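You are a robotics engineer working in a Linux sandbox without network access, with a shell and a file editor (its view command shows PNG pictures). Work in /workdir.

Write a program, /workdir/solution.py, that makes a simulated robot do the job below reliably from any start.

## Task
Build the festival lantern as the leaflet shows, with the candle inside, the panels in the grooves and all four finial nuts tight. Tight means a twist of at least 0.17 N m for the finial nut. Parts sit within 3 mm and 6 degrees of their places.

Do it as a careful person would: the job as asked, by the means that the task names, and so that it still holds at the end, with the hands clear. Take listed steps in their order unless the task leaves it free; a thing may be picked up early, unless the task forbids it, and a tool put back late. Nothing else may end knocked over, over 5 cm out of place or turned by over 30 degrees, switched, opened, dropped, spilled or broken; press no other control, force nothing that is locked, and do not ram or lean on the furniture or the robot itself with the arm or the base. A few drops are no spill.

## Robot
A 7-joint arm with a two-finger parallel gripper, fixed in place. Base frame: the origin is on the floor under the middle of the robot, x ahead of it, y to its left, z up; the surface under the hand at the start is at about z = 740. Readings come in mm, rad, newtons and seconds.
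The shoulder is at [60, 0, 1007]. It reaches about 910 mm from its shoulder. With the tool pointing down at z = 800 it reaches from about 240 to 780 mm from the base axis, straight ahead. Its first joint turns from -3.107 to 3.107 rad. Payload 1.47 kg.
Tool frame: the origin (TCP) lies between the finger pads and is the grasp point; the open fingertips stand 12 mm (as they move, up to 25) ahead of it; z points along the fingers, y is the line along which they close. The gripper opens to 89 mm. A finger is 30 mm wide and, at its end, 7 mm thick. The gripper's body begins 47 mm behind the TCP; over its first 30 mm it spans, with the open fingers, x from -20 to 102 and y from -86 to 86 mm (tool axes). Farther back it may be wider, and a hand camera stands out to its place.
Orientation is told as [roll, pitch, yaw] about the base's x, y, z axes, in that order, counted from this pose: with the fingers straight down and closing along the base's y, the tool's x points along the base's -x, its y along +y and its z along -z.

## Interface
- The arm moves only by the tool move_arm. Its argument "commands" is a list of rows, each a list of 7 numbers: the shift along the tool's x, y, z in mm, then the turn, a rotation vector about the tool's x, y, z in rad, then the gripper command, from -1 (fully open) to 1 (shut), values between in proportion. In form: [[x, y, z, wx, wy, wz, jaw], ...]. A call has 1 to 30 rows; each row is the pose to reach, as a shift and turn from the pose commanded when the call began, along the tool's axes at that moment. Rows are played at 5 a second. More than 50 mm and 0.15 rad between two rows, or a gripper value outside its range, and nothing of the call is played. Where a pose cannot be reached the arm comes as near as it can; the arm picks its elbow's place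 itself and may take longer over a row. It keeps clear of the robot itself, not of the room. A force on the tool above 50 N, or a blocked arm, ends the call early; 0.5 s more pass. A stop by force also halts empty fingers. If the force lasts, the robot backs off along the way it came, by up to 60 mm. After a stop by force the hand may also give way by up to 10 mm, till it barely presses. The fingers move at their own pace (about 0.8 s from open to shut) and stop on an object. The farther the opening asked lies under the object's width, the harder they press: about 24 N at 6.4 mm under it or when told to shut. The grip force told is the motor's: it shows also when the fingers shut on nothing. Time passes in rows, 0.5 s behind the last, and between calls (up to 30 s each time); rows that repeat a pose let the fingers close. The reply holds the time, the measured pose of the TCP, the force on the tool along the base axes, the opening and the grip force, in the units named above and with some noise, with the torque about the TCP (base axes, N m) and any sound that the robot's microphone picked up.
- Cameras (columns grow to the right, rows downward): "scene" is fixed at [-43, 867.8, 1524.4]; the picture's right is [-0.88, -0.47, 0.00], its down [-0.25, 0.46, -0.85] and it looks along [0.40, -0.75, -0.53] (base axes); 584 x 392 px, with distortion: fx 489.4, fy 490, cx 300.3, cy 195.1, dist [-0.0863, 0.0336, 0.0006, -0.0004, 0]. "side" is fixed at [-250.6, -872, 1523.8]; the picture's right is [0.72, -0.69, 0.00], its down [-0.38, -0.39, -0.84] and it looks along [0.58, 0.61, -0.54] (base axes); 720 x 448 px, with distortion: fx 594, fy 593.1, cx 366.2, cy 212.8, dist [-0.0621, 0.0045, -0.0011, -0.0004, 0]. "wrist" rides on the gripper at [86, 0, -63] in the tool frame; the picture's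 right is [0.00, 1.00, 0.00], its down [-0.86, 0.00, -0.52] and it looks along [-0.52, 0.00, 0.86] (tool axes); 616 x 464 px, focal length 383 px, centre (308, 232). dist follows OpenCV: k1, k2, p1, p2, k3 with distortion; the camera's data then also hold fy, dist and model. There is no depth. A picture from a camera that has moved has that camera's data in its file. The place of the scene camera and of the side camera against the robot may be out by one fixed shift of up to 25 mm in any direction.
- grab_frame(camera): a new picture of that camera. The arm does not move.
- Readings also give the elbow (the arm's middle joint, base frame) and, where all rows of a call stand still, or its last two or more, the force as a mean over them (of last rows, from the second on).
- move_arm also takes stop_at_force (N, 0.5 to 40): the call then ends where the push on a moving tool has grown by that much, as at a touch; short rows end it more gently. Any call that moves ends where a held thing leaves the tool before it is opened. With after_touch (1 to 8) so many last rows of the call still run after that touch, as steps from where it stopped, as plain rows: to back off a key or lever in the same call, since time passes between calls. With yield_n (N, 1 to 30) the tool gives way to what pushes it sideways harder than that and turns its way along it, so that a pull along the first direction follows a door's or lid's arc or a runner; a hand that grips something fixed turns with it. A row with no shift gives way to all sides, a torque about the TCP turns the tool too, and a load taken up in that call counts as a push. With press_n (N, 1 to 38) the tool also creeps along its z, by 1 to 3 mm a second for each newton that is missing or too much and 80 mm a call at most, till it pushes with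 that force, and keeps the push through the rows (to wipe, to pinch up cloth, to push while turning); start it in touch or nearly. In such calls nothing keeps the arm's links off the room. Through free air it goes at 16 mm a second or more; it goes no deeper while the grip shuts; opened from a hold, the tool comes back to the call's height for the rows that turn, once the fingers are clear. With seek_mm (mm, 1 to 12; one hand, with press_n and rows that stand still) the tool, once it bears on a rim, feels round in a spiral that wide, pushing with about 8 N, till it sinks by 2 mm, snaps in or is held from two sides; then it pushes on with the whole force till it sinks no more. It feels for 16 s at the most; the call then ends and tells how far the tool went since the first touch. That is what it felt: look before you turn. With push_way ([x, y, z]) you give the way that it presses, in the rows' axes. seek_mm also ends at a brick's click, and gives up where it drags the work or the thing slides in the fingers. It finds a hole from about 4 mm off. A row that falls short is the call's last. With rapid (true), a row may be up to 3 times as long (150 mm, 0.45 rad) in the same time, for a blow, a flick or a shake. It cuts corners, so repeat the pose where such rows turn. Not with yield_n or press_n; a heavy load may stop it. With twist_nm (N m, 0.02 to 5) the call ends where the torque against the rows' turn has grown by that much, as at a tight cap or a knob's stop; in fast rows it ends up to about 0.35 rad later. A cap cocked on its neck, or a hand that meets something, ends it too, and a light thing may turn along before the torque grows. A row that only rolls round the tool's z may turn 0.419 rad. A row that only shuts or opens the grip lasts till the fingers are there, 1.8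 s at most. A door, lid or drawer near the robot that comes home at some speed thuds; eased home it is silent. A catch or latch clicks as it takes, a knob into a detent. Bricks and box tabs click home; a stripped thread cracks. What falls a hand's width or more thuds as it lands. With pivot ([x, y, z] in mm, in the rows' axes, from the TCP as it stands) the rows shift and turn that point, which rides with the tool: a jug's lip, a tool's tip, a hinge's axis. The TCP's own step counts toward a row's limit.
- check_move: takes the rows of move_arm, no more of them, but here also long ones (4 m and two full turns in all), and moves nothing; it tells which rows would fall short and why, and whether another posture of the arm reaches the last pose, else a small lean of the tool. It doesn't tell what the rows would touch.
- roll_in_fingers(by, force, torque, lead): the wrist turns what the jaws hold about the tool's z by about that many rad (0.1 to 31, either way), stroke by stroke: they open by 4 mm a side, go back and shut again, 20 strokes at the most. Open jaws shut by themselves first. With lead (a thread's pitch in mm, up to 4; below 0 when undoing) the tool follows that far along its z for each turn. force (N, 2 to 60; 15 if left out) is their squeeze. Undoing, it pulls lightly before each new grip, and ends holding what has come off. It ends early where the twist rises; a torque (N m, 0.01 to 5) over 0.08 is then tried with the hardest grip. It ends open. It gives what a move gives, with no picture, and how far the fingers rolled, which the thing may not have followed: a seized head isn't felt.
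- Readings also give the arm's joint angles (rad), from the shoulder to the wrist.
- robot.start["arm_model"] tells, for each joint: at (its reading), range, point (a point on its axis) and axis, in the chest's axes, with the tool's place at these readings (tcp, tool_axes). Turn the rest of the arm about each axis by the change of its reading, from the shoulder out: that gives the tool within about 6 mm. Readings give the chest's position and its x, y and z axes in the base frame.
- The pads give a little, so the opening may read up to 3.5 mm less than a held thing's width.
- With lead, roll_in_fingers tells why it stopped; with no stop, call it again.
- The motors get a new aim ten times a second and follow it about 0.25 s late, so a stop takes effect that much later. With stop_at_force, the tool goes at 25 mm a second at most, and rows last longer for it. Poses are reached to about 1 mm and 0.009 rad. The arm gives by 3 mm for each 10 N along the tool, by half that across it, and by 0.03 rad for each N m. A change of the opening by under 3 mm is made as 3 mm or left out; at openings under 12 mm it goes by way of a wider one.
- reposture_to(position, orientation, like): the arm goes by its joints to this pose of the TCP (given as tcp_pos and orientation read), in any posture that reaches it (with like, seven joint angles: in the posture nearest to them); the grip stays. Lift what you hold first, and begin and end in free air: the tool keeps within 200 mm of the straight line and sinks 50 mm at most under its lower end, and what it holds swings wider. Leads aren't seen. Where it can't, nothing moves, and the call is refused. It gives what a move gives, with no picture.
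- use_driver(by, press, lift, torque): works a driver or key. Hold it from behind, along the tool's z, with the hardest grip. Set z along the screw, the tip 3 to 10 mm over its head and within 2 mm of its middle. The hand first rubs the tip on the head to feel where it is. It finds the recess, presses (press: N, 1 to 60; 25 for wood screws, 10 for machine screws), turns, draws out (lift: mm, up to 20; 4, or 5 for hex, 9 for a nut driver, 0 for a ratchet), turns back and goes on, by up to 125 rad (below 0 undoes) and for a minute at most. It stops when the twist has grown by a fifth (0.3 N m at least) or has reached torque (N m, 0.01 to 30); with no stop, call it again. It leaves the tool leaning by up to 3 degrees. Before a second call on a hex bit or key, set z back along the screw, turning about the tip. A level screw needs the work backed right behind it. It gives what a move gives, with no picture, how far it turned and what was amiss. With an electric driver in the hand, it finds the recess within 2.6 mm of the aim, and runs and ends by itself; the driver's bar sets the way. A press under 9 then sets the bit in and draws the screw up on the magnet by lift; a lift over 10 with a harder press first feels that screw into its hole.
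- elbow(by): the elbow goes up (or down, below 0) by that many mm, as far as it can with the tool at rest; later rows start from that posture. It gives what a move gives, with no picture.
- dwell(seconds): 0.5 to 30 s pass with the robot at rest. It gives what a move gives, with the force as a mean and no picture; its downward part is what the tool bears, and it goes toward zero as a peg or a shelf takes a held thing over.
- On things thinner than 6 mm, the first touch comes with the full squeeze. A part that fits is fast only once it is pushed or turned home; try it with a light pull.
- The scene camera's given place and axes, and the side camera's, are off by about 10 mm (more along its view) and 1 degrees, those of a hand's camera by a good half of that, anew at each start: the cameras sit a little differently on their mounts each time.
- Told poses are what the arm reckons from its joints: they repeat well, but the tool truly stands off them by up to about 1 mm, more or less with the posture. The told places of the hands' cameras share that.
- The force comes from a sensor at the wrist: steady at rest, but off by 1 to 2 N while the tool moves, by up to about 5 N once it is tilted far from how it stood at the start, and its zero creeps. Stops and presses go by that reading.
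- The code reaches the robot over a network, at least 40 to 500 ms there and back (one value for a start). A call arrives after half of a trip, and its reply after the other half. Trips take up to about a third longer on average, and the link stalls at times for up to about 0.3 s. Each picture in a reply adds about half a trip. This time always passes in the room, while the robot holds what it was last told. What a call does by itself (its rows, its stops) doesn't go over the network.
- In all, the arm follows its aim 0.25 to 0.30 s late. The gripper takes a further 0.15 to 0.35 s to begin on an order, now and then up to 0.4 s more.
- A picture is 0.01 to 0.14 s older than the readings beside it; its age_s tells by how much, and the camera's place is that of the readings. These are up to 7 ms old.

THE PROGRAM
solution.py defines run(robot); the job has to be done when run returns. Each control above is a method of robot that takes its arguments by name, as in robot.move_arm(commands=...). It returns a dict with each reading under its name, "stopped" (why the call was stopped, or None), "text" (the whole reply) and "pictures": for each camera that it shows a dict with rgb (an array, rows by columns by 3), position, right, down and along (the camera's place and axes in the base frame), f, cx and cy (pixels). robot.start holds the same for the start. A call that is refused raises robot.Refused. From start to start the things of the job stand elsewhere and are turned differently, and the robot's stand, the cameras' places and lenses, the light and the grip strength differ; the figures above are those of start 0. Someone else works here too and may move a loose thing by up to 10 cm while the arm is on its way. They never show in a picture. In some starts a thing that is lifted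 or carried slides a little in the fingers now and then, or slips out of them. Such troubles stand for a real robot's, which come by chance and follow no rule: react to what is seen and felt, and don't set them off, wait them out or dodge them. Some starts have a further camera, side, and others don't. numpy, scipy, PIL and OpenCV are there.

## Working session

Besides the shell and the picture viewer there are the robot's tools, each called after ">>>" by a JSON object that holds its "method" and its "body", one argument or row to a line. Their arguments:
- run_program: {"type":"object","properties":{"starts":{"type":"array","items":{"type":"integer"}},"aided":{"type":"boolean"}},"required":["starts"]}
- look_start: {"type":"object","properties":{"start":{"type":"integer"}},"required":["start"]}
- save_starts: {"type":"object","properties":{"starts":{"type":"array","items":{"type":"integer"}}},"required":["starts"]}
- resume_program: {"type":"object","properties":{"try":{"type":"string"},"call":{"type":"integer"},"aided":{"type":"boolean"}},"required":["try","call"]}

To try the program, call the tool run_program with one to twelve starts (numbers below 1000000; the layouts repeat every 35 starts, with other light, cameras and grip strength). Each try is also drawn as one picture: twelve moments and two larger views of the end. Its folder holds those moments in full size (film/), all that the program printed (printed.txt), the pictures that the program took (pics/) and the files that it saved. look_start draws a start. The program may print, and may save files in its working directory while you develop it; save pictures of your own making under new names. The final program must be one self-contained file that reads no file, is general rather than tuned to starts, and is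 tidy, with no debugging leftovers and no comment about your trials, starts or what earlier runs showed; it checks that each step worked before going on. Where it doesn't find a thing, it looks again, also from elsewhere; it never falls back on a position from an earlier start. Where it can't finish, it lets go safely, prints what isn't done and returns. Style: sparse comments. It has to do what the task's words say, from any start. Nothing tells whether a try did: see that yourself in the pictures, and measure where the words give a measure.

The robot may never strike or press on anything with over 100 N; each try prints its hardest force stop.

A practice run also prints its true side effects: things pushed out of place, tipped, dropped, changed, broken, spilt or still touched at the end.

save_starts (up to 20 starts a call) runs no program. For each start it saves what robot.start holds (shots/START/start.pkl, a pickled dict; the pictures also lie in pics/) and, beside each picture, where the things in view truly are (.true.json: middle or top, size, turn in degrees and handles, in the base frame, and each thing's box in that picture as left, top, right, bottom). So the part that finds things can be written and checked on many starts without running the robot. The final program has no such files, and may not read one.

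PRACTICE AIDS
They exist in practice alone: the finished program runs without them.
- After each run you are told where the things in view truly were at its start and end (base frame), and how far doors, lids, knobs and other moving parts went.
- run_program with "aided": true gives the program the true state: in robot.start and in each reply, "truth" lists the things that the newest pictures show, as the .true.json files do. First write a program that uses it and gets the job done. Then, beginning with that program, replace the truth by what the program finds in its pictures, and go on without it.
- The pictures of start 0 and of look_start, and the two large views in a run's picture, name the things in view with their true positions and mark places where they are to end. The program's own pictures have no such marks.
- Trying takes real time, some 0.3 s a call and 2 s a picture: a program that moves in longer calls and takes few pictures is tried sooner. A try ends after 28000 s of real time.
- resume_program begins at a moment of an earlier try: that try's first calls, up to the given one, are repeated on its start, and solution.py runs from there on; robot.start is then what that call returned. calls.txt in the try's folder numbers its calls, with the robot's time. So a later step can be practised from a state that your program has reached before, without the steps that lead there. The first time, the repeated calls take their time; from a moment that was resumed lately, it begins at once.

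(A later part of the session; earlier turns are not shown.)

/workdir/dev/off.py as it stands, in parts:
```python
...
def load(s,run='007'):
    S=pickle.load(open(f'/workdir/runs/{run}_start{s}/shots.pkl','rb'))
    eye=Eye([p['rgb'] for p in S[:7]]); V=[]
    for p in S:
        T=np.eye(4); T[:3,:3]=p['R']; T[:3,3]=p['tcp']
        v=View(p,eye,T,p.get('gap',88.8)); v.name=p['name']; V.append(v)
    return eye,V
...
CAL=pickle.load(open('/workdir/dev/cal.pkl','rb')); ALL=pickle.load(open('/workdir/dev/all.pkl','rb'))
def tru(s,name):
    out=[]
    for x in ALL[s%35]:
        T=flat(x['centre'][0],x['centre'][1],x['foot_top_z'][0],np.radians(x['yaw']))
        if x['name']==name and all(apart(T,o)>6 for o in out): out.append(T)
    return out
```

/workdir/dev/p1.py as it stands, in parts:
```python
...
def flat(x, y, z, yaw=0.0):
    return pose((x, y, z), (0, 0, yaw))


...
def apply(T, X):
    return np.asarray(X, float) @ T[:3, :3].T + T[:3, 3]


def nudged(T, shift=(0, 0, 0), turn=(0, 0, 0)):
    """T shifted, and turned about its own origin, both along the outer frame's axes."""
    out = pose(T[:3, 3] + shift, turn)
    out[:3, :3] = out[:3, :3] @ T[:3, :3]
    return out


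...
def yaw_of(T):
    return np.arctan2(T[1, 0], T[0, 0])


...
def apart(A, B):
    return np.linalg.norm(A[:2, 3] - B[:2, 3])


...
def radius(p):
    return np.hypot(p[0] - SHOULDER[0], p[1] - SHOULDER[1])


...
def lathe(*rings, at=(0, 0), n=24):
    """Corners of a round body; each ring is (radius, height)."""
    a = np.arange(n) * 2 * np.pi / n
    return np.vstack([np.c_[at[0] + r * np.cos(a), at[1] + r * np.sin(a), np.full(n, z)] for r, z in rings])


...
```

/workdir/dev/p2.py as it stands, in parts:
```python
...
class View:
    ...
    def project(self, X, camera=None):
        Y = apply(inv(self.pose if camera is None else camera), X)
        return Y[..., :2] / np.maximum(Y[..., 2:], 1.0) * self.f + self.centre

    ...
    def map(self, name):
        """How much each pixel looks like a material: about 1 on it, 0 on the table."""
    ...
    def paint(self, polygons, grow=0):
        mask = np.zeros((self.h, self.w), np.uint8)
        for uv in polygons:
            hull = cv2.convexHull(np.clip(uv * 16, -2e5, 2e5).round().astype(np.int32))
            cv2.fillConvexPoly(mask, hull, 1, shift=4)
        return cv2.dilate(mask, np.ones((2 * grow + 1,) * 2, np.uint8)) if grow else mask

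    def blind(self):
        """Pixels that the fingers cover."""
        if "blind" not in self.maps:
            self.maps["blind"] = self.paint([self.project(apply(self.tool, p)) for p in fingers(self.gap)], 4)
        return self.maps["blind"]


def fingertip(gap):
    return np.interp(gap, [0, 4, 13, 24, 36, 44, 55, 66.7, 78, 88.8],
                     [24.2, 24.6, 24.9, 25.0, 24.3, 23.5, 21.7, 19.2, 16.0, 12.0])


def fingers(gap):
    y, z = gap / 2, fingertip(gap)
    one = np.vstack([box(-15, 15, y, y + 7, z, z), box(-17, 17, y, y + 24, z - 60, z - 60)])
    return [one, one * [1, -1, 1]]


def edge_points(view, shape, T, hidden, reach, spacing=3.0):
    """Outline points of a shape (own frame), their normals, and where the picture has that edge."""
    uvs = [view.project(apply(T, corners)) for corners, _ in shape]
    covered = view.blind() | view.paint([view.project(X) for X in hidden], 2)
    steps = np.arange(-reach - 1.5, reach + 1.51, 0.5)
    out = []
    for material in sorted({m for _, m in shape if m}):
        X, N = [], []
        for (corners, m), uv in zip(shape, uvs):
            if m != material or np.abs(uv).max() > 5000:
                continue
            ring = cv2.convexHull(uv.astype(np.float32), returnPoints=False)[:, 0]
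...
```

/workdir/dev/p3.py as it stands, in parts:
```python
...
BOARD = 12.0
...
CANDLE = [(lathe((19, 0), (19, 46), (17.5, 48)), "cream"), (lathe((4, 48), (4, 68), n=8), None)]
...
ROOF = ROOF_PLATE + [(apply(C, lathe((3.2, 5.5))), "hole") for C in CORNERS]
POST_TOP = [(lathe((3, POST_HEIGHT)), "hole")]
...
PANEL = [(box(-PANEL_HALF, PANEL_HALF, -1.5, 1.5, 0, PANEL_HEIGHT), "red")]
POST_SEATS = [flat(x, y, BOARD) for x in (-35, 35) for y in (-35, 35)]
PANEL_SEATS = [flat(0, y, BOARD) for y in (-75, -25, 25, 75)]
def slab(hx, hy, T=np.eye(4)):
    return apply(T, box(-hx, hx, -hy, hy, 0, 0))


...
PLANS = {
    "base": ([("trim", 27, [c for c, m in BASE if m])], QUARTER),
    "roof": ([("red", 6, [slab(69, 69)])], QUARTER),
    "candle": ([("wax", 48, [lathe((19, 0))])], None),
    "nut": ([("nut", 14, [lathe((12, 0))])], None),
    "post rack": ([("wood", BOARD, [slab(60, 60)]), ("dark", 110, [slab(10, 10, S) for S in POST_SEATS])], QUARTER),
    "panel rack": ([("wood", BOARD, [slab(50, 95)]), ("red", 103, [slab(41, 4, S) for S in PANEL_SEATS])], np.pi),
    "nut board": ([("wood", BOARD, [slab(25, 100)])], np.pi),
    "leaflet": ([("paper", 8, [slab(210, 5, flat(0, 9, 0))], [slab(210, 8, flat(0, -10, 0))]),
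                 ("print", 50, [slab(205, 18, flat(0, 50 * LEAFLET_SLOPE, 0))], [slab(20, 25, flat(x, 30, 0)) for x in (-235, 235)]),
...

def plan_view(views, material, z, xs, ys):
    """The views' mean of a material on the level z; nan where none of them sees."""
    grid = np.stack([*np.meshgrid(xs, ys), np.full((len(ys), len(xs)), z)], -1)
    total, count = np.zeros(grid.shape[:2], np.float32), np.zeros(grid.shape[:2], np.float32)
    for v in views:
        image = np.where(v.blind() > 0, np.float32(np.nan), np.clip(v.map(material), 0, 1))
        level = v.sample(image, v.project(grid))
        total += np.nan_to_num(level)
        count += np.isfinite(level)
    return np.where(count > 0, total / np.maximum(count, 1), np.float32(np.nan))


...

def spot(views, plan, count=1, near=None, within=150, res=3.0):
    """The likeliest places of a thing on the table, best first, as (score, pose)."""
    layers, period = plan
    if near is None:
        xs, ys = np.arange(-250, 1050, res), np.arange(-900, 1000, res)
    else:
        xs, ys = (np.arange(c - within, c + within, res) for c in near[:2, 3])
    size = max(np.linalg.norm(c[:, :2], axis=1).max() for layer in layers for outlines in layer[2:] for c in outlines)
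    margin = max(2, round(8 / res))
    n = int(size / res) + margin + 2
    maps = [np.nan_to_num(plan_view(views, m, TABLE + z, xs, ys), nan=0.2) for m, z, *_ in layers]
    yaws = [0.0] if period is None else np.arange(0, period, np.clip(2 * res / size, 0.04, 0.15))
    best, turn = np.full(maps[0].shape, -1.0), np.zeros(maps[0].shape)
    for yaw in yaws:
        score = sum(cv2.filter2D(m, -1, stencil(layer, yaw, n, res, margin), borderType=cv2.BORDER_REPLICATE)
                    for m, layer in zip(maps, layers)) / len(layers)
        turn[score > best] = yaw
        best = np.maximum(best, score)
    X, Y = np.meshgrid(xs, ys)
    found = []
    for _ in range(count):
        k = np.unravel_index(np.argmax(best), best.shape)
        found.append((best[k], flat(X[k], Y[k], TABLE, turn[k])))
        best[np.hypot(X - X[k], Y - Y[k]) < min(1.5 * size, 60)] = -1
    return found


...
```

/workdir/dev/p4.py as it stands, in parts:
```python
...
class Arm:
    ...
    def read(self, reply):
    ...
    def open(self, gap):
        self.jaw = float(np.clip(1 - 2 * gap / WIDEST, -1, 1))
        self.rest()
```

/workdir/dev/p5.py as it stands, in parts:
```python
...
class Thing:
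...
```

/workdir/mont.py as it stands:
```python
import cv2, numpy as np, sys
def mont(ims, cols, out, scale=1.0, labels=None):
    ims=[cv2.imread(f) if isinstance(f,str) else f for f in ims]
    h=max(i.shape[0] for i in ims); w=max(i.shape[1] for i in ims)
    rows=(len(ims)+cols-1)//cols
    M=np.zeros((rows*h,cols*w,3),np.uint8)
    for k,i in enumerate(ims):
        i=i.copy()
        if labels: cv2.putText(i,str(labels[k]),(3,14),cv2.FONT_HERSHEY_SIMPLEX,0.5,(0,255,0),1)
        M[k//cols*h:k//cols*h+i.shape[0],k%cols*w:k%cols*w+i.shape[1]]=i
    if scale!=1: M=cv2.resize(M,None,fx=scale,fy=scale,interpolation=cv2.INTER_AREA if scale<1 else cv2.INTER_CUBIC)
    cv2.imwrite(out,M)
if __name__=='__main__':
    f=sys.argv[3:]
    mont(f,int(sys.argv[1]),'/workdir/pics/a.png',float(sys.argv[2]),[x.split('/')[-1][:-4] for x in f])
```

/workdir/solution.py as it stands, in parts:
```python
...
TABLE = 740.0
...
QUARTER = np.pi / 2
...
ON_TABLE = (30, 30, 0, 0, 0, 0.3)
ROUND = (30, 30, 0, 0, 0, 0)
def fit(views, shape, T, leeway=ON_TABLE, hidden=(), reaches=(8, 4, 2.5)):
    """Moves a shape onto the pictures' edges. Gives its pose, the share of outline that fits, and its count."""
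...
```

```bash
cd /workdir
python3 - <<'E'
p=open('dev/p3.py').read()
p=p.replace('''    "post rack": ([("wood", BOARD, [slab(60, 60)]), ("dark", 110, [slab(10, 10, S) for S in POST_SEATS])], QUARTER),
    "panel rack": ([("wood", BOARD, [slab(50, 95)]), ("red", 103, [slab(41, 4, S) for S in PANEL_SEATS])], np.pi),
    "nut board": ([("wood", BOARD, [slab(25, 100)])], np.pi),
''','''    "post rack": ([("board", BOARD, [slab(60, 60)])], QUARTER),
    "panel rack": ([("board", BOARD, [slab(50, 95)])], np.pi),
    "nut board": ([("board", BOARD, [slab(25, 100)])], np.pi),
''')
p=p.replace('''def plan_view(views, material, z, xs, ys):''','''def plan_view(views, material, z, xs, ys, hidden=()):''')
p=p.replace('''        image = np.where(v.blind() > 0, np.float32(np.nan), np.clip(v.map(material), 0, 1))''','''        image = np.where(v.covered(hidden) > 0, np.float32(np.nan), np.clip(v.map(material), 0, 1))''')
p=p.replace("def spot(views, plan, count=1, near=None, within=150, res=3.0):","def spot(views, plan, count=1, near=None, within=150, res=3.0, hidden=()):")
p=p.replace("plan_view(views, m, TABLE + z, xs, ys), nan=0.2)","plan_view(views, m, TABLE + z, xs, ys, hidden), nan=0.2)")
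p=p.replace('''    for v in views:
        v.maps.pop("blind", None)
''','')
open('dev/p3.py','w').write(p)
p=open('dev/p2.py').read()
old=p[p.index('    def blind(self):'):p.index('def fingertip')]
p=p.replace(old,'''    def covered(self, bodies):
        """Pixels that the fingers or the given bodies cover."""
        eye = self.pose
        ahead = [X for X in bodies if ((X - eye[:3, 3]) @ eye[:3, 2]).min() > 10]
        return (self.paint([self.project(apply(self.tool, X)) for X in fingers(self.gap)], 4)
                | self.paint([self.project(X) for X in ahead], 2))


''')
p=p.replace("covered = view.blind() | view.paint([view.project(X) for X in hidden], 2)","covered = view.covered(hidden)")
open('dev/p2.py','w').write(p)
E
cat > dev/t_stock.py <<'E'
exec(open('/workdir/dev/off.py').read())
import time
for s in map(int,sys.argv[1:]):
    eye,V=load(s); eye.fix,B=CAL[s]; V=V[:7]; t0=time.time()
    things=[Thing('base',B)]; out=[]
    def rack(n):
        P=tru(s,n); c=np.mean([T[:3,3] for T in P],0); return [flat(c[0],c[1],TABLE,yaw_of(P[0]))]
    TR={'roof':tru(s,'lantern roof'),'post rack':rack('grooved post'),'panel rack':rack('lantern panel'),'nut board':tru(s,'finial holder'),'candle':tru(s,'electric candle'),'nut':tru(s,'finial nut'),'leaflet':[]}
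    for kind in ('leaflet','roof','post rack','nut board','panel rack','candle','nut'):
        hid=[b for t in things if not (kind=='nut' and t.kind in('nut board','post rack','panel rack')) for b in t.bodies]
        n=4 if kind=='nut' else 1
        F=spot(V,PLANS[kind],n+1,hidden=hid,res=4 if kind=='leaflet' else 3)
        err=[min([apart(T,U) for U in TR[kind]] or [-1]) for _,T in F[:n]]
        out.append(f"{kind} "+' '.join(f'{f[0]:.2f}' for f in F[:n])+f'/{F[n][0]:.2f} e{max(err):.0f}')
        for _,T in F[:n]: things.append(Thing(kind,T))
        if kind in('post rack','panel rack'):
            k=kind[:-5]; occ=[]
            for S in (POST_SEATS if k=='post' else PANEL_SEATS):
                P=F[0][1]@S; things.append(Thing(k,P))
    print(s,f'{time.time()-t0:.0f}s',' | '.join(out),flush=True)
E
(python3 dev/t_stock.py 1 2 3 4 6 8 > /tmp/a.txt 2>&1 & python3 dev/t_stock.py 13 19 23 25 33 34 > /tmp/b.txt 2>&1; wait; cat /tmp/a.txt /tmp/b.txt)
```

```text
1 6s leaflet 0.66/0.42 e-1 | roof 0.87/0.30 e2 | post rack 0.69/0.42 e2 | nut board 0.79/0.49 e-1 | panel rack 0.45/0.30 e2 | candle 0.78/0.14 e0 | nut 0.66 0.66 0.64 0.59/0.14 e3
2 5s leaflet 0.69/0.43 e-1 | roof 0.82/0.31 e1 | post rack 0.74/0.43 e3 | nut board 0.77/0.48 e-1 | panel rack 0.44/0.27 e3 | candle 0.78/0.12 e1 | nut 0.62 0.61 0.61 0.58/0.14 e3
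3 5s leaflet 0.72/0.43 e-1 | roof 0.79/0.28 e1 | post rack 0.63/0.38 e4 | nut board 0.79/0.46 e-1 | panel rack 0.39/0.23 e2 | candle 0.76/0.11 e1 | nut 0.66 0.63 0.61 0.61/0.12 e3
4 6s leaflet 0.76/0.46 e-1 | roof 0.88/0.32 e0 | post rack 0.78/0.40 e2 | nut board 0.80/0.45 e-1 | panel rack 0.42/0.23 e0 | candle 0.77/0.11 e0 | nut 0.70 0.68 0.68 0.66/0.13 e3
6 5s leaflet 0.84/0.49 e-1 | roof 0.80/0.27 e1 | post rack 0.79/0.41 e1 | nut board 0.79/0.47 e-1 | panel rack 0.43/0.23 e2 | candle 0.80/0.17 e0 | nut 0.66 0.61 0.59 0.58/0.14 e4
8 5s leaflet 0.81/0.54 e-1 | roof 0.77/0.27 e1 | post rack 0.74/0.39 e2 | nut board 0.83/0.52 e-1 | panel rack 0.44/0.27 e2 | candle 0.74/0.20 e1 | nut 0.67 0.67 0.65 0.65/0.13 e3
13 6s leaflet 0.78/0.51 e-1 | roof 0.87/0.32 e2 | post rack 0.74/0.41 e1 | nut board 0.80/0.50 e4 | panel rack 0.41/0.25 e2 | candle 0.77/0.12 e1 | nut 0.70 0.70 0.68 0.67/0.14 e4
19 5s leaflet 0.81/0.47 e-1 | roof 0.84/0.28 e3 | post rack 0.70/0.41 e3 | nut board 0.77/0.44 e-1 | panel rack 0.37/0.24 e2 | candle 0.72/0.14 e2 | nut 0.72 0.61 0.60 0.59/0.13 e4
23 5s leaflet 0.80/0.48 e-1 | roof 0.86/0.31 e4 | post rack 0.76/0.42 e2 | nut board 0.79/0.50 e-1 | panel rack 0.41/0.27 e1 | candle 0.71/0.13 e1 | nut 0.69 0.67 0.64 0.63/0.14 e4
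25 5s leaflet 0.75/0.46 e-1 | roof 0.86/0.29 e4 | post rack 0.76/0.43 e2 | nut board 0.78/0.48 e2 | panel rack 0.37/0.27 e2 | candle 0.76/0.14 e1 | nut 0.65 0.65 0.60 0.58/0.14 e2
33 6s leaflet 0.74/0.48 e-1 | roof 0.89/0.30 e1 | post rack 0.76/0.43 e1 | nut board 0.81/0.52 e-1 | panel rack 0.39/0.26 e1 | candle 0.69/0.12 e3 | nut 0.72 0.68 0.66 0.62/0.14 e4
34 5s leaflet 0.84/0.49 e-1 | roof 0.82/0.28 e1 | post rack 0.75/0.40 e1 | nut board 0.82/0.48 e-1 | panel rack 0.43/0.28 e2 | candle 0.75/0.13 e2 | nut 0.70 0.66 0.64 0.58/0.14 e3
```

```bash
cd /workdir && cat > dev/t_meas.py <<'E'
exec(open('/workdir/dev/off.py').read())
import time
def best_fit(views, shape, T, leeway, hidden=(), spread=4.0):
    starts=[T]+[nudged(T,d) for d in lathe((spread,0),n=6)]
    return max((fit(views,shape,S,leeway,hidden) for S in starts),key=lambda f:f[2])
rng=np.random.default_rng(0)
for s in map(int,sys.argv[1:]):
    eye,V=load(s); eye.fix,B=CAL[s]; out=[]; t0=time.time()
    for name,n,shape,lee in (('candle','electric candle',CANDLE,ROUND),('roof','lantern roof',ROOF,ON_TABLE),('post','grooved post',POST_TOP,ROUND),('panel','lantern panel',PANEL,(30,30,0,.01,.01,.1))):
        U=[v for v in V if v.name==name]; txt=name
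        for T in tru(s,n):
            hid=[]
            if name=='panel': hid=[apply(O,PANEL[0][0]) for O in tru(s,n) if apart(O,T)>5]+[apply(O,CHEEKS) for O in tru(s,n)]
            a=rng.uniform(0,6.28); G=nudged(T,(5*np.cos(a),5*np.sin(a),0),(0,0,0.04))
            F,sh,c=best_fit(U,shape,G,lee,hid)
            G=nudged(T,(25*np.cos(a),25*np.sin(a),0),(0,0,0.04))
            F2,sh2,c2=best_fit(U,shape,G,lee,hid)
            txt+=f' e{apart(F,T):.1f} {sh:.2f}/{c}'+(f'[{sh2:.2f}/{c2}]' if apart(F2,T)>3 else '')
        out.append(txt)
    print(s,f'{time.time()-t0:.0f}s',' | '.join(out),flush=True)
E
(python3 dev/t_meas.py 1 2 3 4 6 8 > /tmp/a.txt 2>&1 & python3 dev/t_meas.py 13 19 23 25 33 34 > /tmp/b.txt 2>&1; wait; cat /tmp/a.txt /tmp/b.txt)
```

```text
1 1s candle e0.0 0.97/72[0.22/16] | roof e0.4 0.97/326[0.04/14] | post e0.4 1.00/31[0.00/0] e0.6 1.00/29[0.00/0] e0.2 1.00/25[0.00/0] e0.4 1.00/23[0.00/0] | panel e1.1 0.88/104[0.21/29] e1.9 0.93/69[0.00/0] e1.6 0.90/95[0.23/21] e1.1 0.75/88[0.57/68]
2 1s candle e0.8 0.96/71[0.00/0] | roof e0.5 0.98/334[0.41/139] | post e0.1 0.78/25[0.00/0] e0.8 0.93/25[0.00/0] e1.1 0.81/22[0.00/0] e0.1 0.91/20[0.00/0] | panel e0.2 0.74/90[0.62/76] e1.0 0.84/86[0.20/25] e2.2 0.95/97[0.77/73] e2.0 0.81/95[0.23/30]
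3 1s candle e0.2 1.00/74[0.00/0] | roof e0.7 0.94/313[0.39/139] | post e0.5 1.00/31[0.00/0] e0.4 0.93/26[0.00/0] e0.7 0.96/24[0.00/0] e0.4 1.00/23[0.00/0] | panel e0.6 0.84/102[0.00/0] e1.1 0.88/92[0.00/0] e3.2 0.89/90[0.08/9] e2.1 0.79/93[0.40/58]
4 1s candle e0.9 0.99/68[0.21/14] | roof e0.8 0.99/311[0.41/129] | post e0.3 0.96/27[0.00/0] e1.0 1.00/24[0.00/0] e1.2 1.00/24[0.00/0] e1.0 1.00/20[0.00/0] | panel e0.5 0.97/102[0.52/41] e2.0 0.96/86[0.42/42] e2.0 0.95/88 e1.1 0.85/91[0.43/40]
6 1s candle e0.3 0.97/72[0.19/13] | roof e0.3 0.97/325[0.04/14] | post e0.5 0.97/30[0.00/0] e0.6 0.96/25[0.00/0] e1.2 0.96/26[0.00/0] e0.6 1.00/23[0.00/0] | panel e0.8 0.78/92[0.09/12] e2.6 0.89/90[0.00/0] e2.1 0.82/81[0.00/0] e2.1 0.86/100[0.58/70]
8 1s candle e0.4 0.97/72[0.00/0] | roof e0.5 0.96/324[0.09/31] | post e0.2 0.94/30[0.00/0] e0.3 0.83/24[0.00/0] e0.6 0.96/25[0.00/0] e0.4 1.00/23[0.00/0] | panel e0.3 0.94/117[0.23/36] e1.8 0.88/93[0.41/46] e1.9 0.85/83 e1.7 0.89/107[0.26/40]
13 1s candle e0.6 0.97/74[0.24/17] | roof e0.8 0.99/331[0.05/17] | post e0.4 0.79/23[0.33/10] e0.4 0.76/22[0.31/10] e0.7 0.87/20[0.00/0] e0.4 0.91/21[0.00/0] | panel e1.0 0.90/108[0.17/26] e2.0 0.92/94[0.17/20] e2.1 0.92/88[0.00/0] e2.7 0.87/102[0.34/42]
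19 1s candle e0.6 0.99/70[0.13/9] | roof e1.7 0.98/313[0.04/13] | post e1.3 1.00/27[0.00/0] e1.7 1.00/27[0.00/0] e1.5 0.96/23[0.00/0] e0.9 1.00/25[0.00/0] | panel e0.9 0.85/97[0.57/66] e1.0 0.72/70[0.25/33] e2.9 0.94/87[0.28/31] e4.4 0.88/99[0.36/36]
23 1s candle e1.4 0.97/70[0.00/0] | roof e0.8 0.99/326[0.40/135] | post e0.5 0.69/20[0.32/9] e0.6 0.85/22[0.00/0] e0.4 0.88/22[0.00/0] e0.5 0.95/21[0.00/0] | panel e0.3 0.87/103[0.26/35] e2.5 0.92/93[0.21/21] e2.4 0.94/89[0.00/0] e2.5 0.87/99[0.07/8]
25 1s candle e1.0 0.96/70[0.27/20] | roof e1.2 1.00/338[0.40/137] | post e0.6 0.97/30[0.00/0] e0.3 0.96/27[0.00/0] e1.0 0.88/23[0.00/0] e1.1 1.00/23[0.00/0] | panel e0.8 0.86/104[0.33/42] e1.1 0.86/89 e2.3 0.90/85[0.12/13] e3.0 0.83/96[0.49/50]
33 1s candle e0.7 1.00/69[0.00/0] | roof e0.2 0.99/332[0.05/17] | post e0.1 0.84/26[0.00/0] e0.4 1.00/27[0.00/0] e0.5 1.00/27[0.00/0] e0.5 1.00/22[0.00/0] | panel e0.3 0.96/114[0.12/16] e0.0 0.95/97[0.13/19] e1.3 0.90/89[0.00/0] e1.6 0.71/84[0.42/62]
34 1s candle e0.8 0.99/72[0.00/0] | roof e0.7 0.99/329[0.07/25] | post e0.9 0.97/29[0.00/0] e0.3 0.97/28[0.00/0] e0.6 1.00/25[0.30/8] e0.5 1.00/23[0.00/0] | panel e0.7 0.88/104[0.36/41] e1.3 0.85/85[0.38/43] e0.9 0.88/85[0.16/18] e0.9 0.79/92[0.11/18]
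```

```bash
cd /workdir && python3 - <<'E'
exec(open('dev/off.py').read())
eye,V=load(1)
for v in V[6:]: print(v.name,v.tool[:3,3],np.degrees(np.arccos(-v.tool[2,2])).round(),v.gap, round(radius(v.tool[:3,3])))
eye,V=load(6)
for v in V[7:]: print(v.name,v.tool[:3,3],np.degrees(np.arccos(-v.tool[2,2])).round(),v.gap)
E
tail -12 runs/011_start0/calls.txt | cut -c1-250; cat dev/t_nut2.py | head -30
```

```text
survey [  16.   516.9 1182.3] 31.0 88.8 519
base [592.3 394.7 948.6] 0.0 88.8 663
base [642.  403.8 948.3] 6.0 88.8 708
base [625.8 458.2 955.8] 11.0 88.8 728
base [576.9 484.4 949.1] 6.0 88.8 708
base [557.7 438.4 947.8] 0.0 88.8 663
roof [456.3 625.9 895.1] 17.0 88.8 741
post [286.9 521.5 934. ] 0.0 88.8 569
post [284.2 521.5 934.2] 0.0 88.8 568
panel [693.8 235.9 938.2] 6.0 88.8 676
candle [546.  305.2 925.5] 0.0 88.8 574
nut [775.2  -1.5 893.6] 11.0 88.8 715
nut [773.5  62.1 893.2] 11.0 88.8 716
base [365.8 238.2 948.6] 0.0 88.8
base [425.4 261.2 947.8] 0.0 88.8
base [420.9 325.8 947.7] 0.0 88.8
base [357.7 337.5 947.8] 0.0 88.8
base [328.3 279.5 947.9] 0.0 88.8
roof [346.3 593.3 892.3] 0.0 88.8
post [118.  524.8 934.3] 0.0 88.8
post [115.6 524.6 934.4] 0.0 88.8
panel [486.5 153.  938.9] nan 88.8
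candle [322.3 413.6 924.8] 0.0 88.8
nut [604.9  31.8 896. ] 0.0 88.8
nut [597.5  93.7 896.4] 0.0 88.8
251 486.9 s grab_frame
252 489.4 s move_arm
253 489.8 s grab_frame
254 491.9 s move_arm
255 492.3 s grab_frame
256 494.4 s move_arm
257 496.5 s move_arm
258 499.2 s reposture_to
259 501.9 s move_arm
260 502.3 s grab_frame
261 506.2 s move_arm
262 506.7 s grab_frame
exec(open('dev/off.py').read())
from scipy.optimize import minimize
CAL=pickle.load(open('dev/cal.pkl','rb')); ALL=pickle.load(open('dev/all.pkl','rb'))
CASES=[]
for s in DS:
    eye,V=load(s); eye.fix=CAL[s][0]; W=[v for v in V if v.name=='nut']; done=[]
    for x in [x for x in ALL[s] if x['name']=='finial nut']:
        c=np.array(x['centre'])
        if any(np.linalg.norm(c-d)<5 for d in done): continue
        done.append(c)
        vs=[v for v in W if (np.abs(v.project(c)-[308,200])<[270,160]).all() and not v.blind()[tuple(v.project(c).astype(int)[::-1])]]
        if len(vs)>=2: CASES.append((s,x['tilt'],c,vs))<stdin>:5: RuntimeWarning: invalid value encountered in arccos
```

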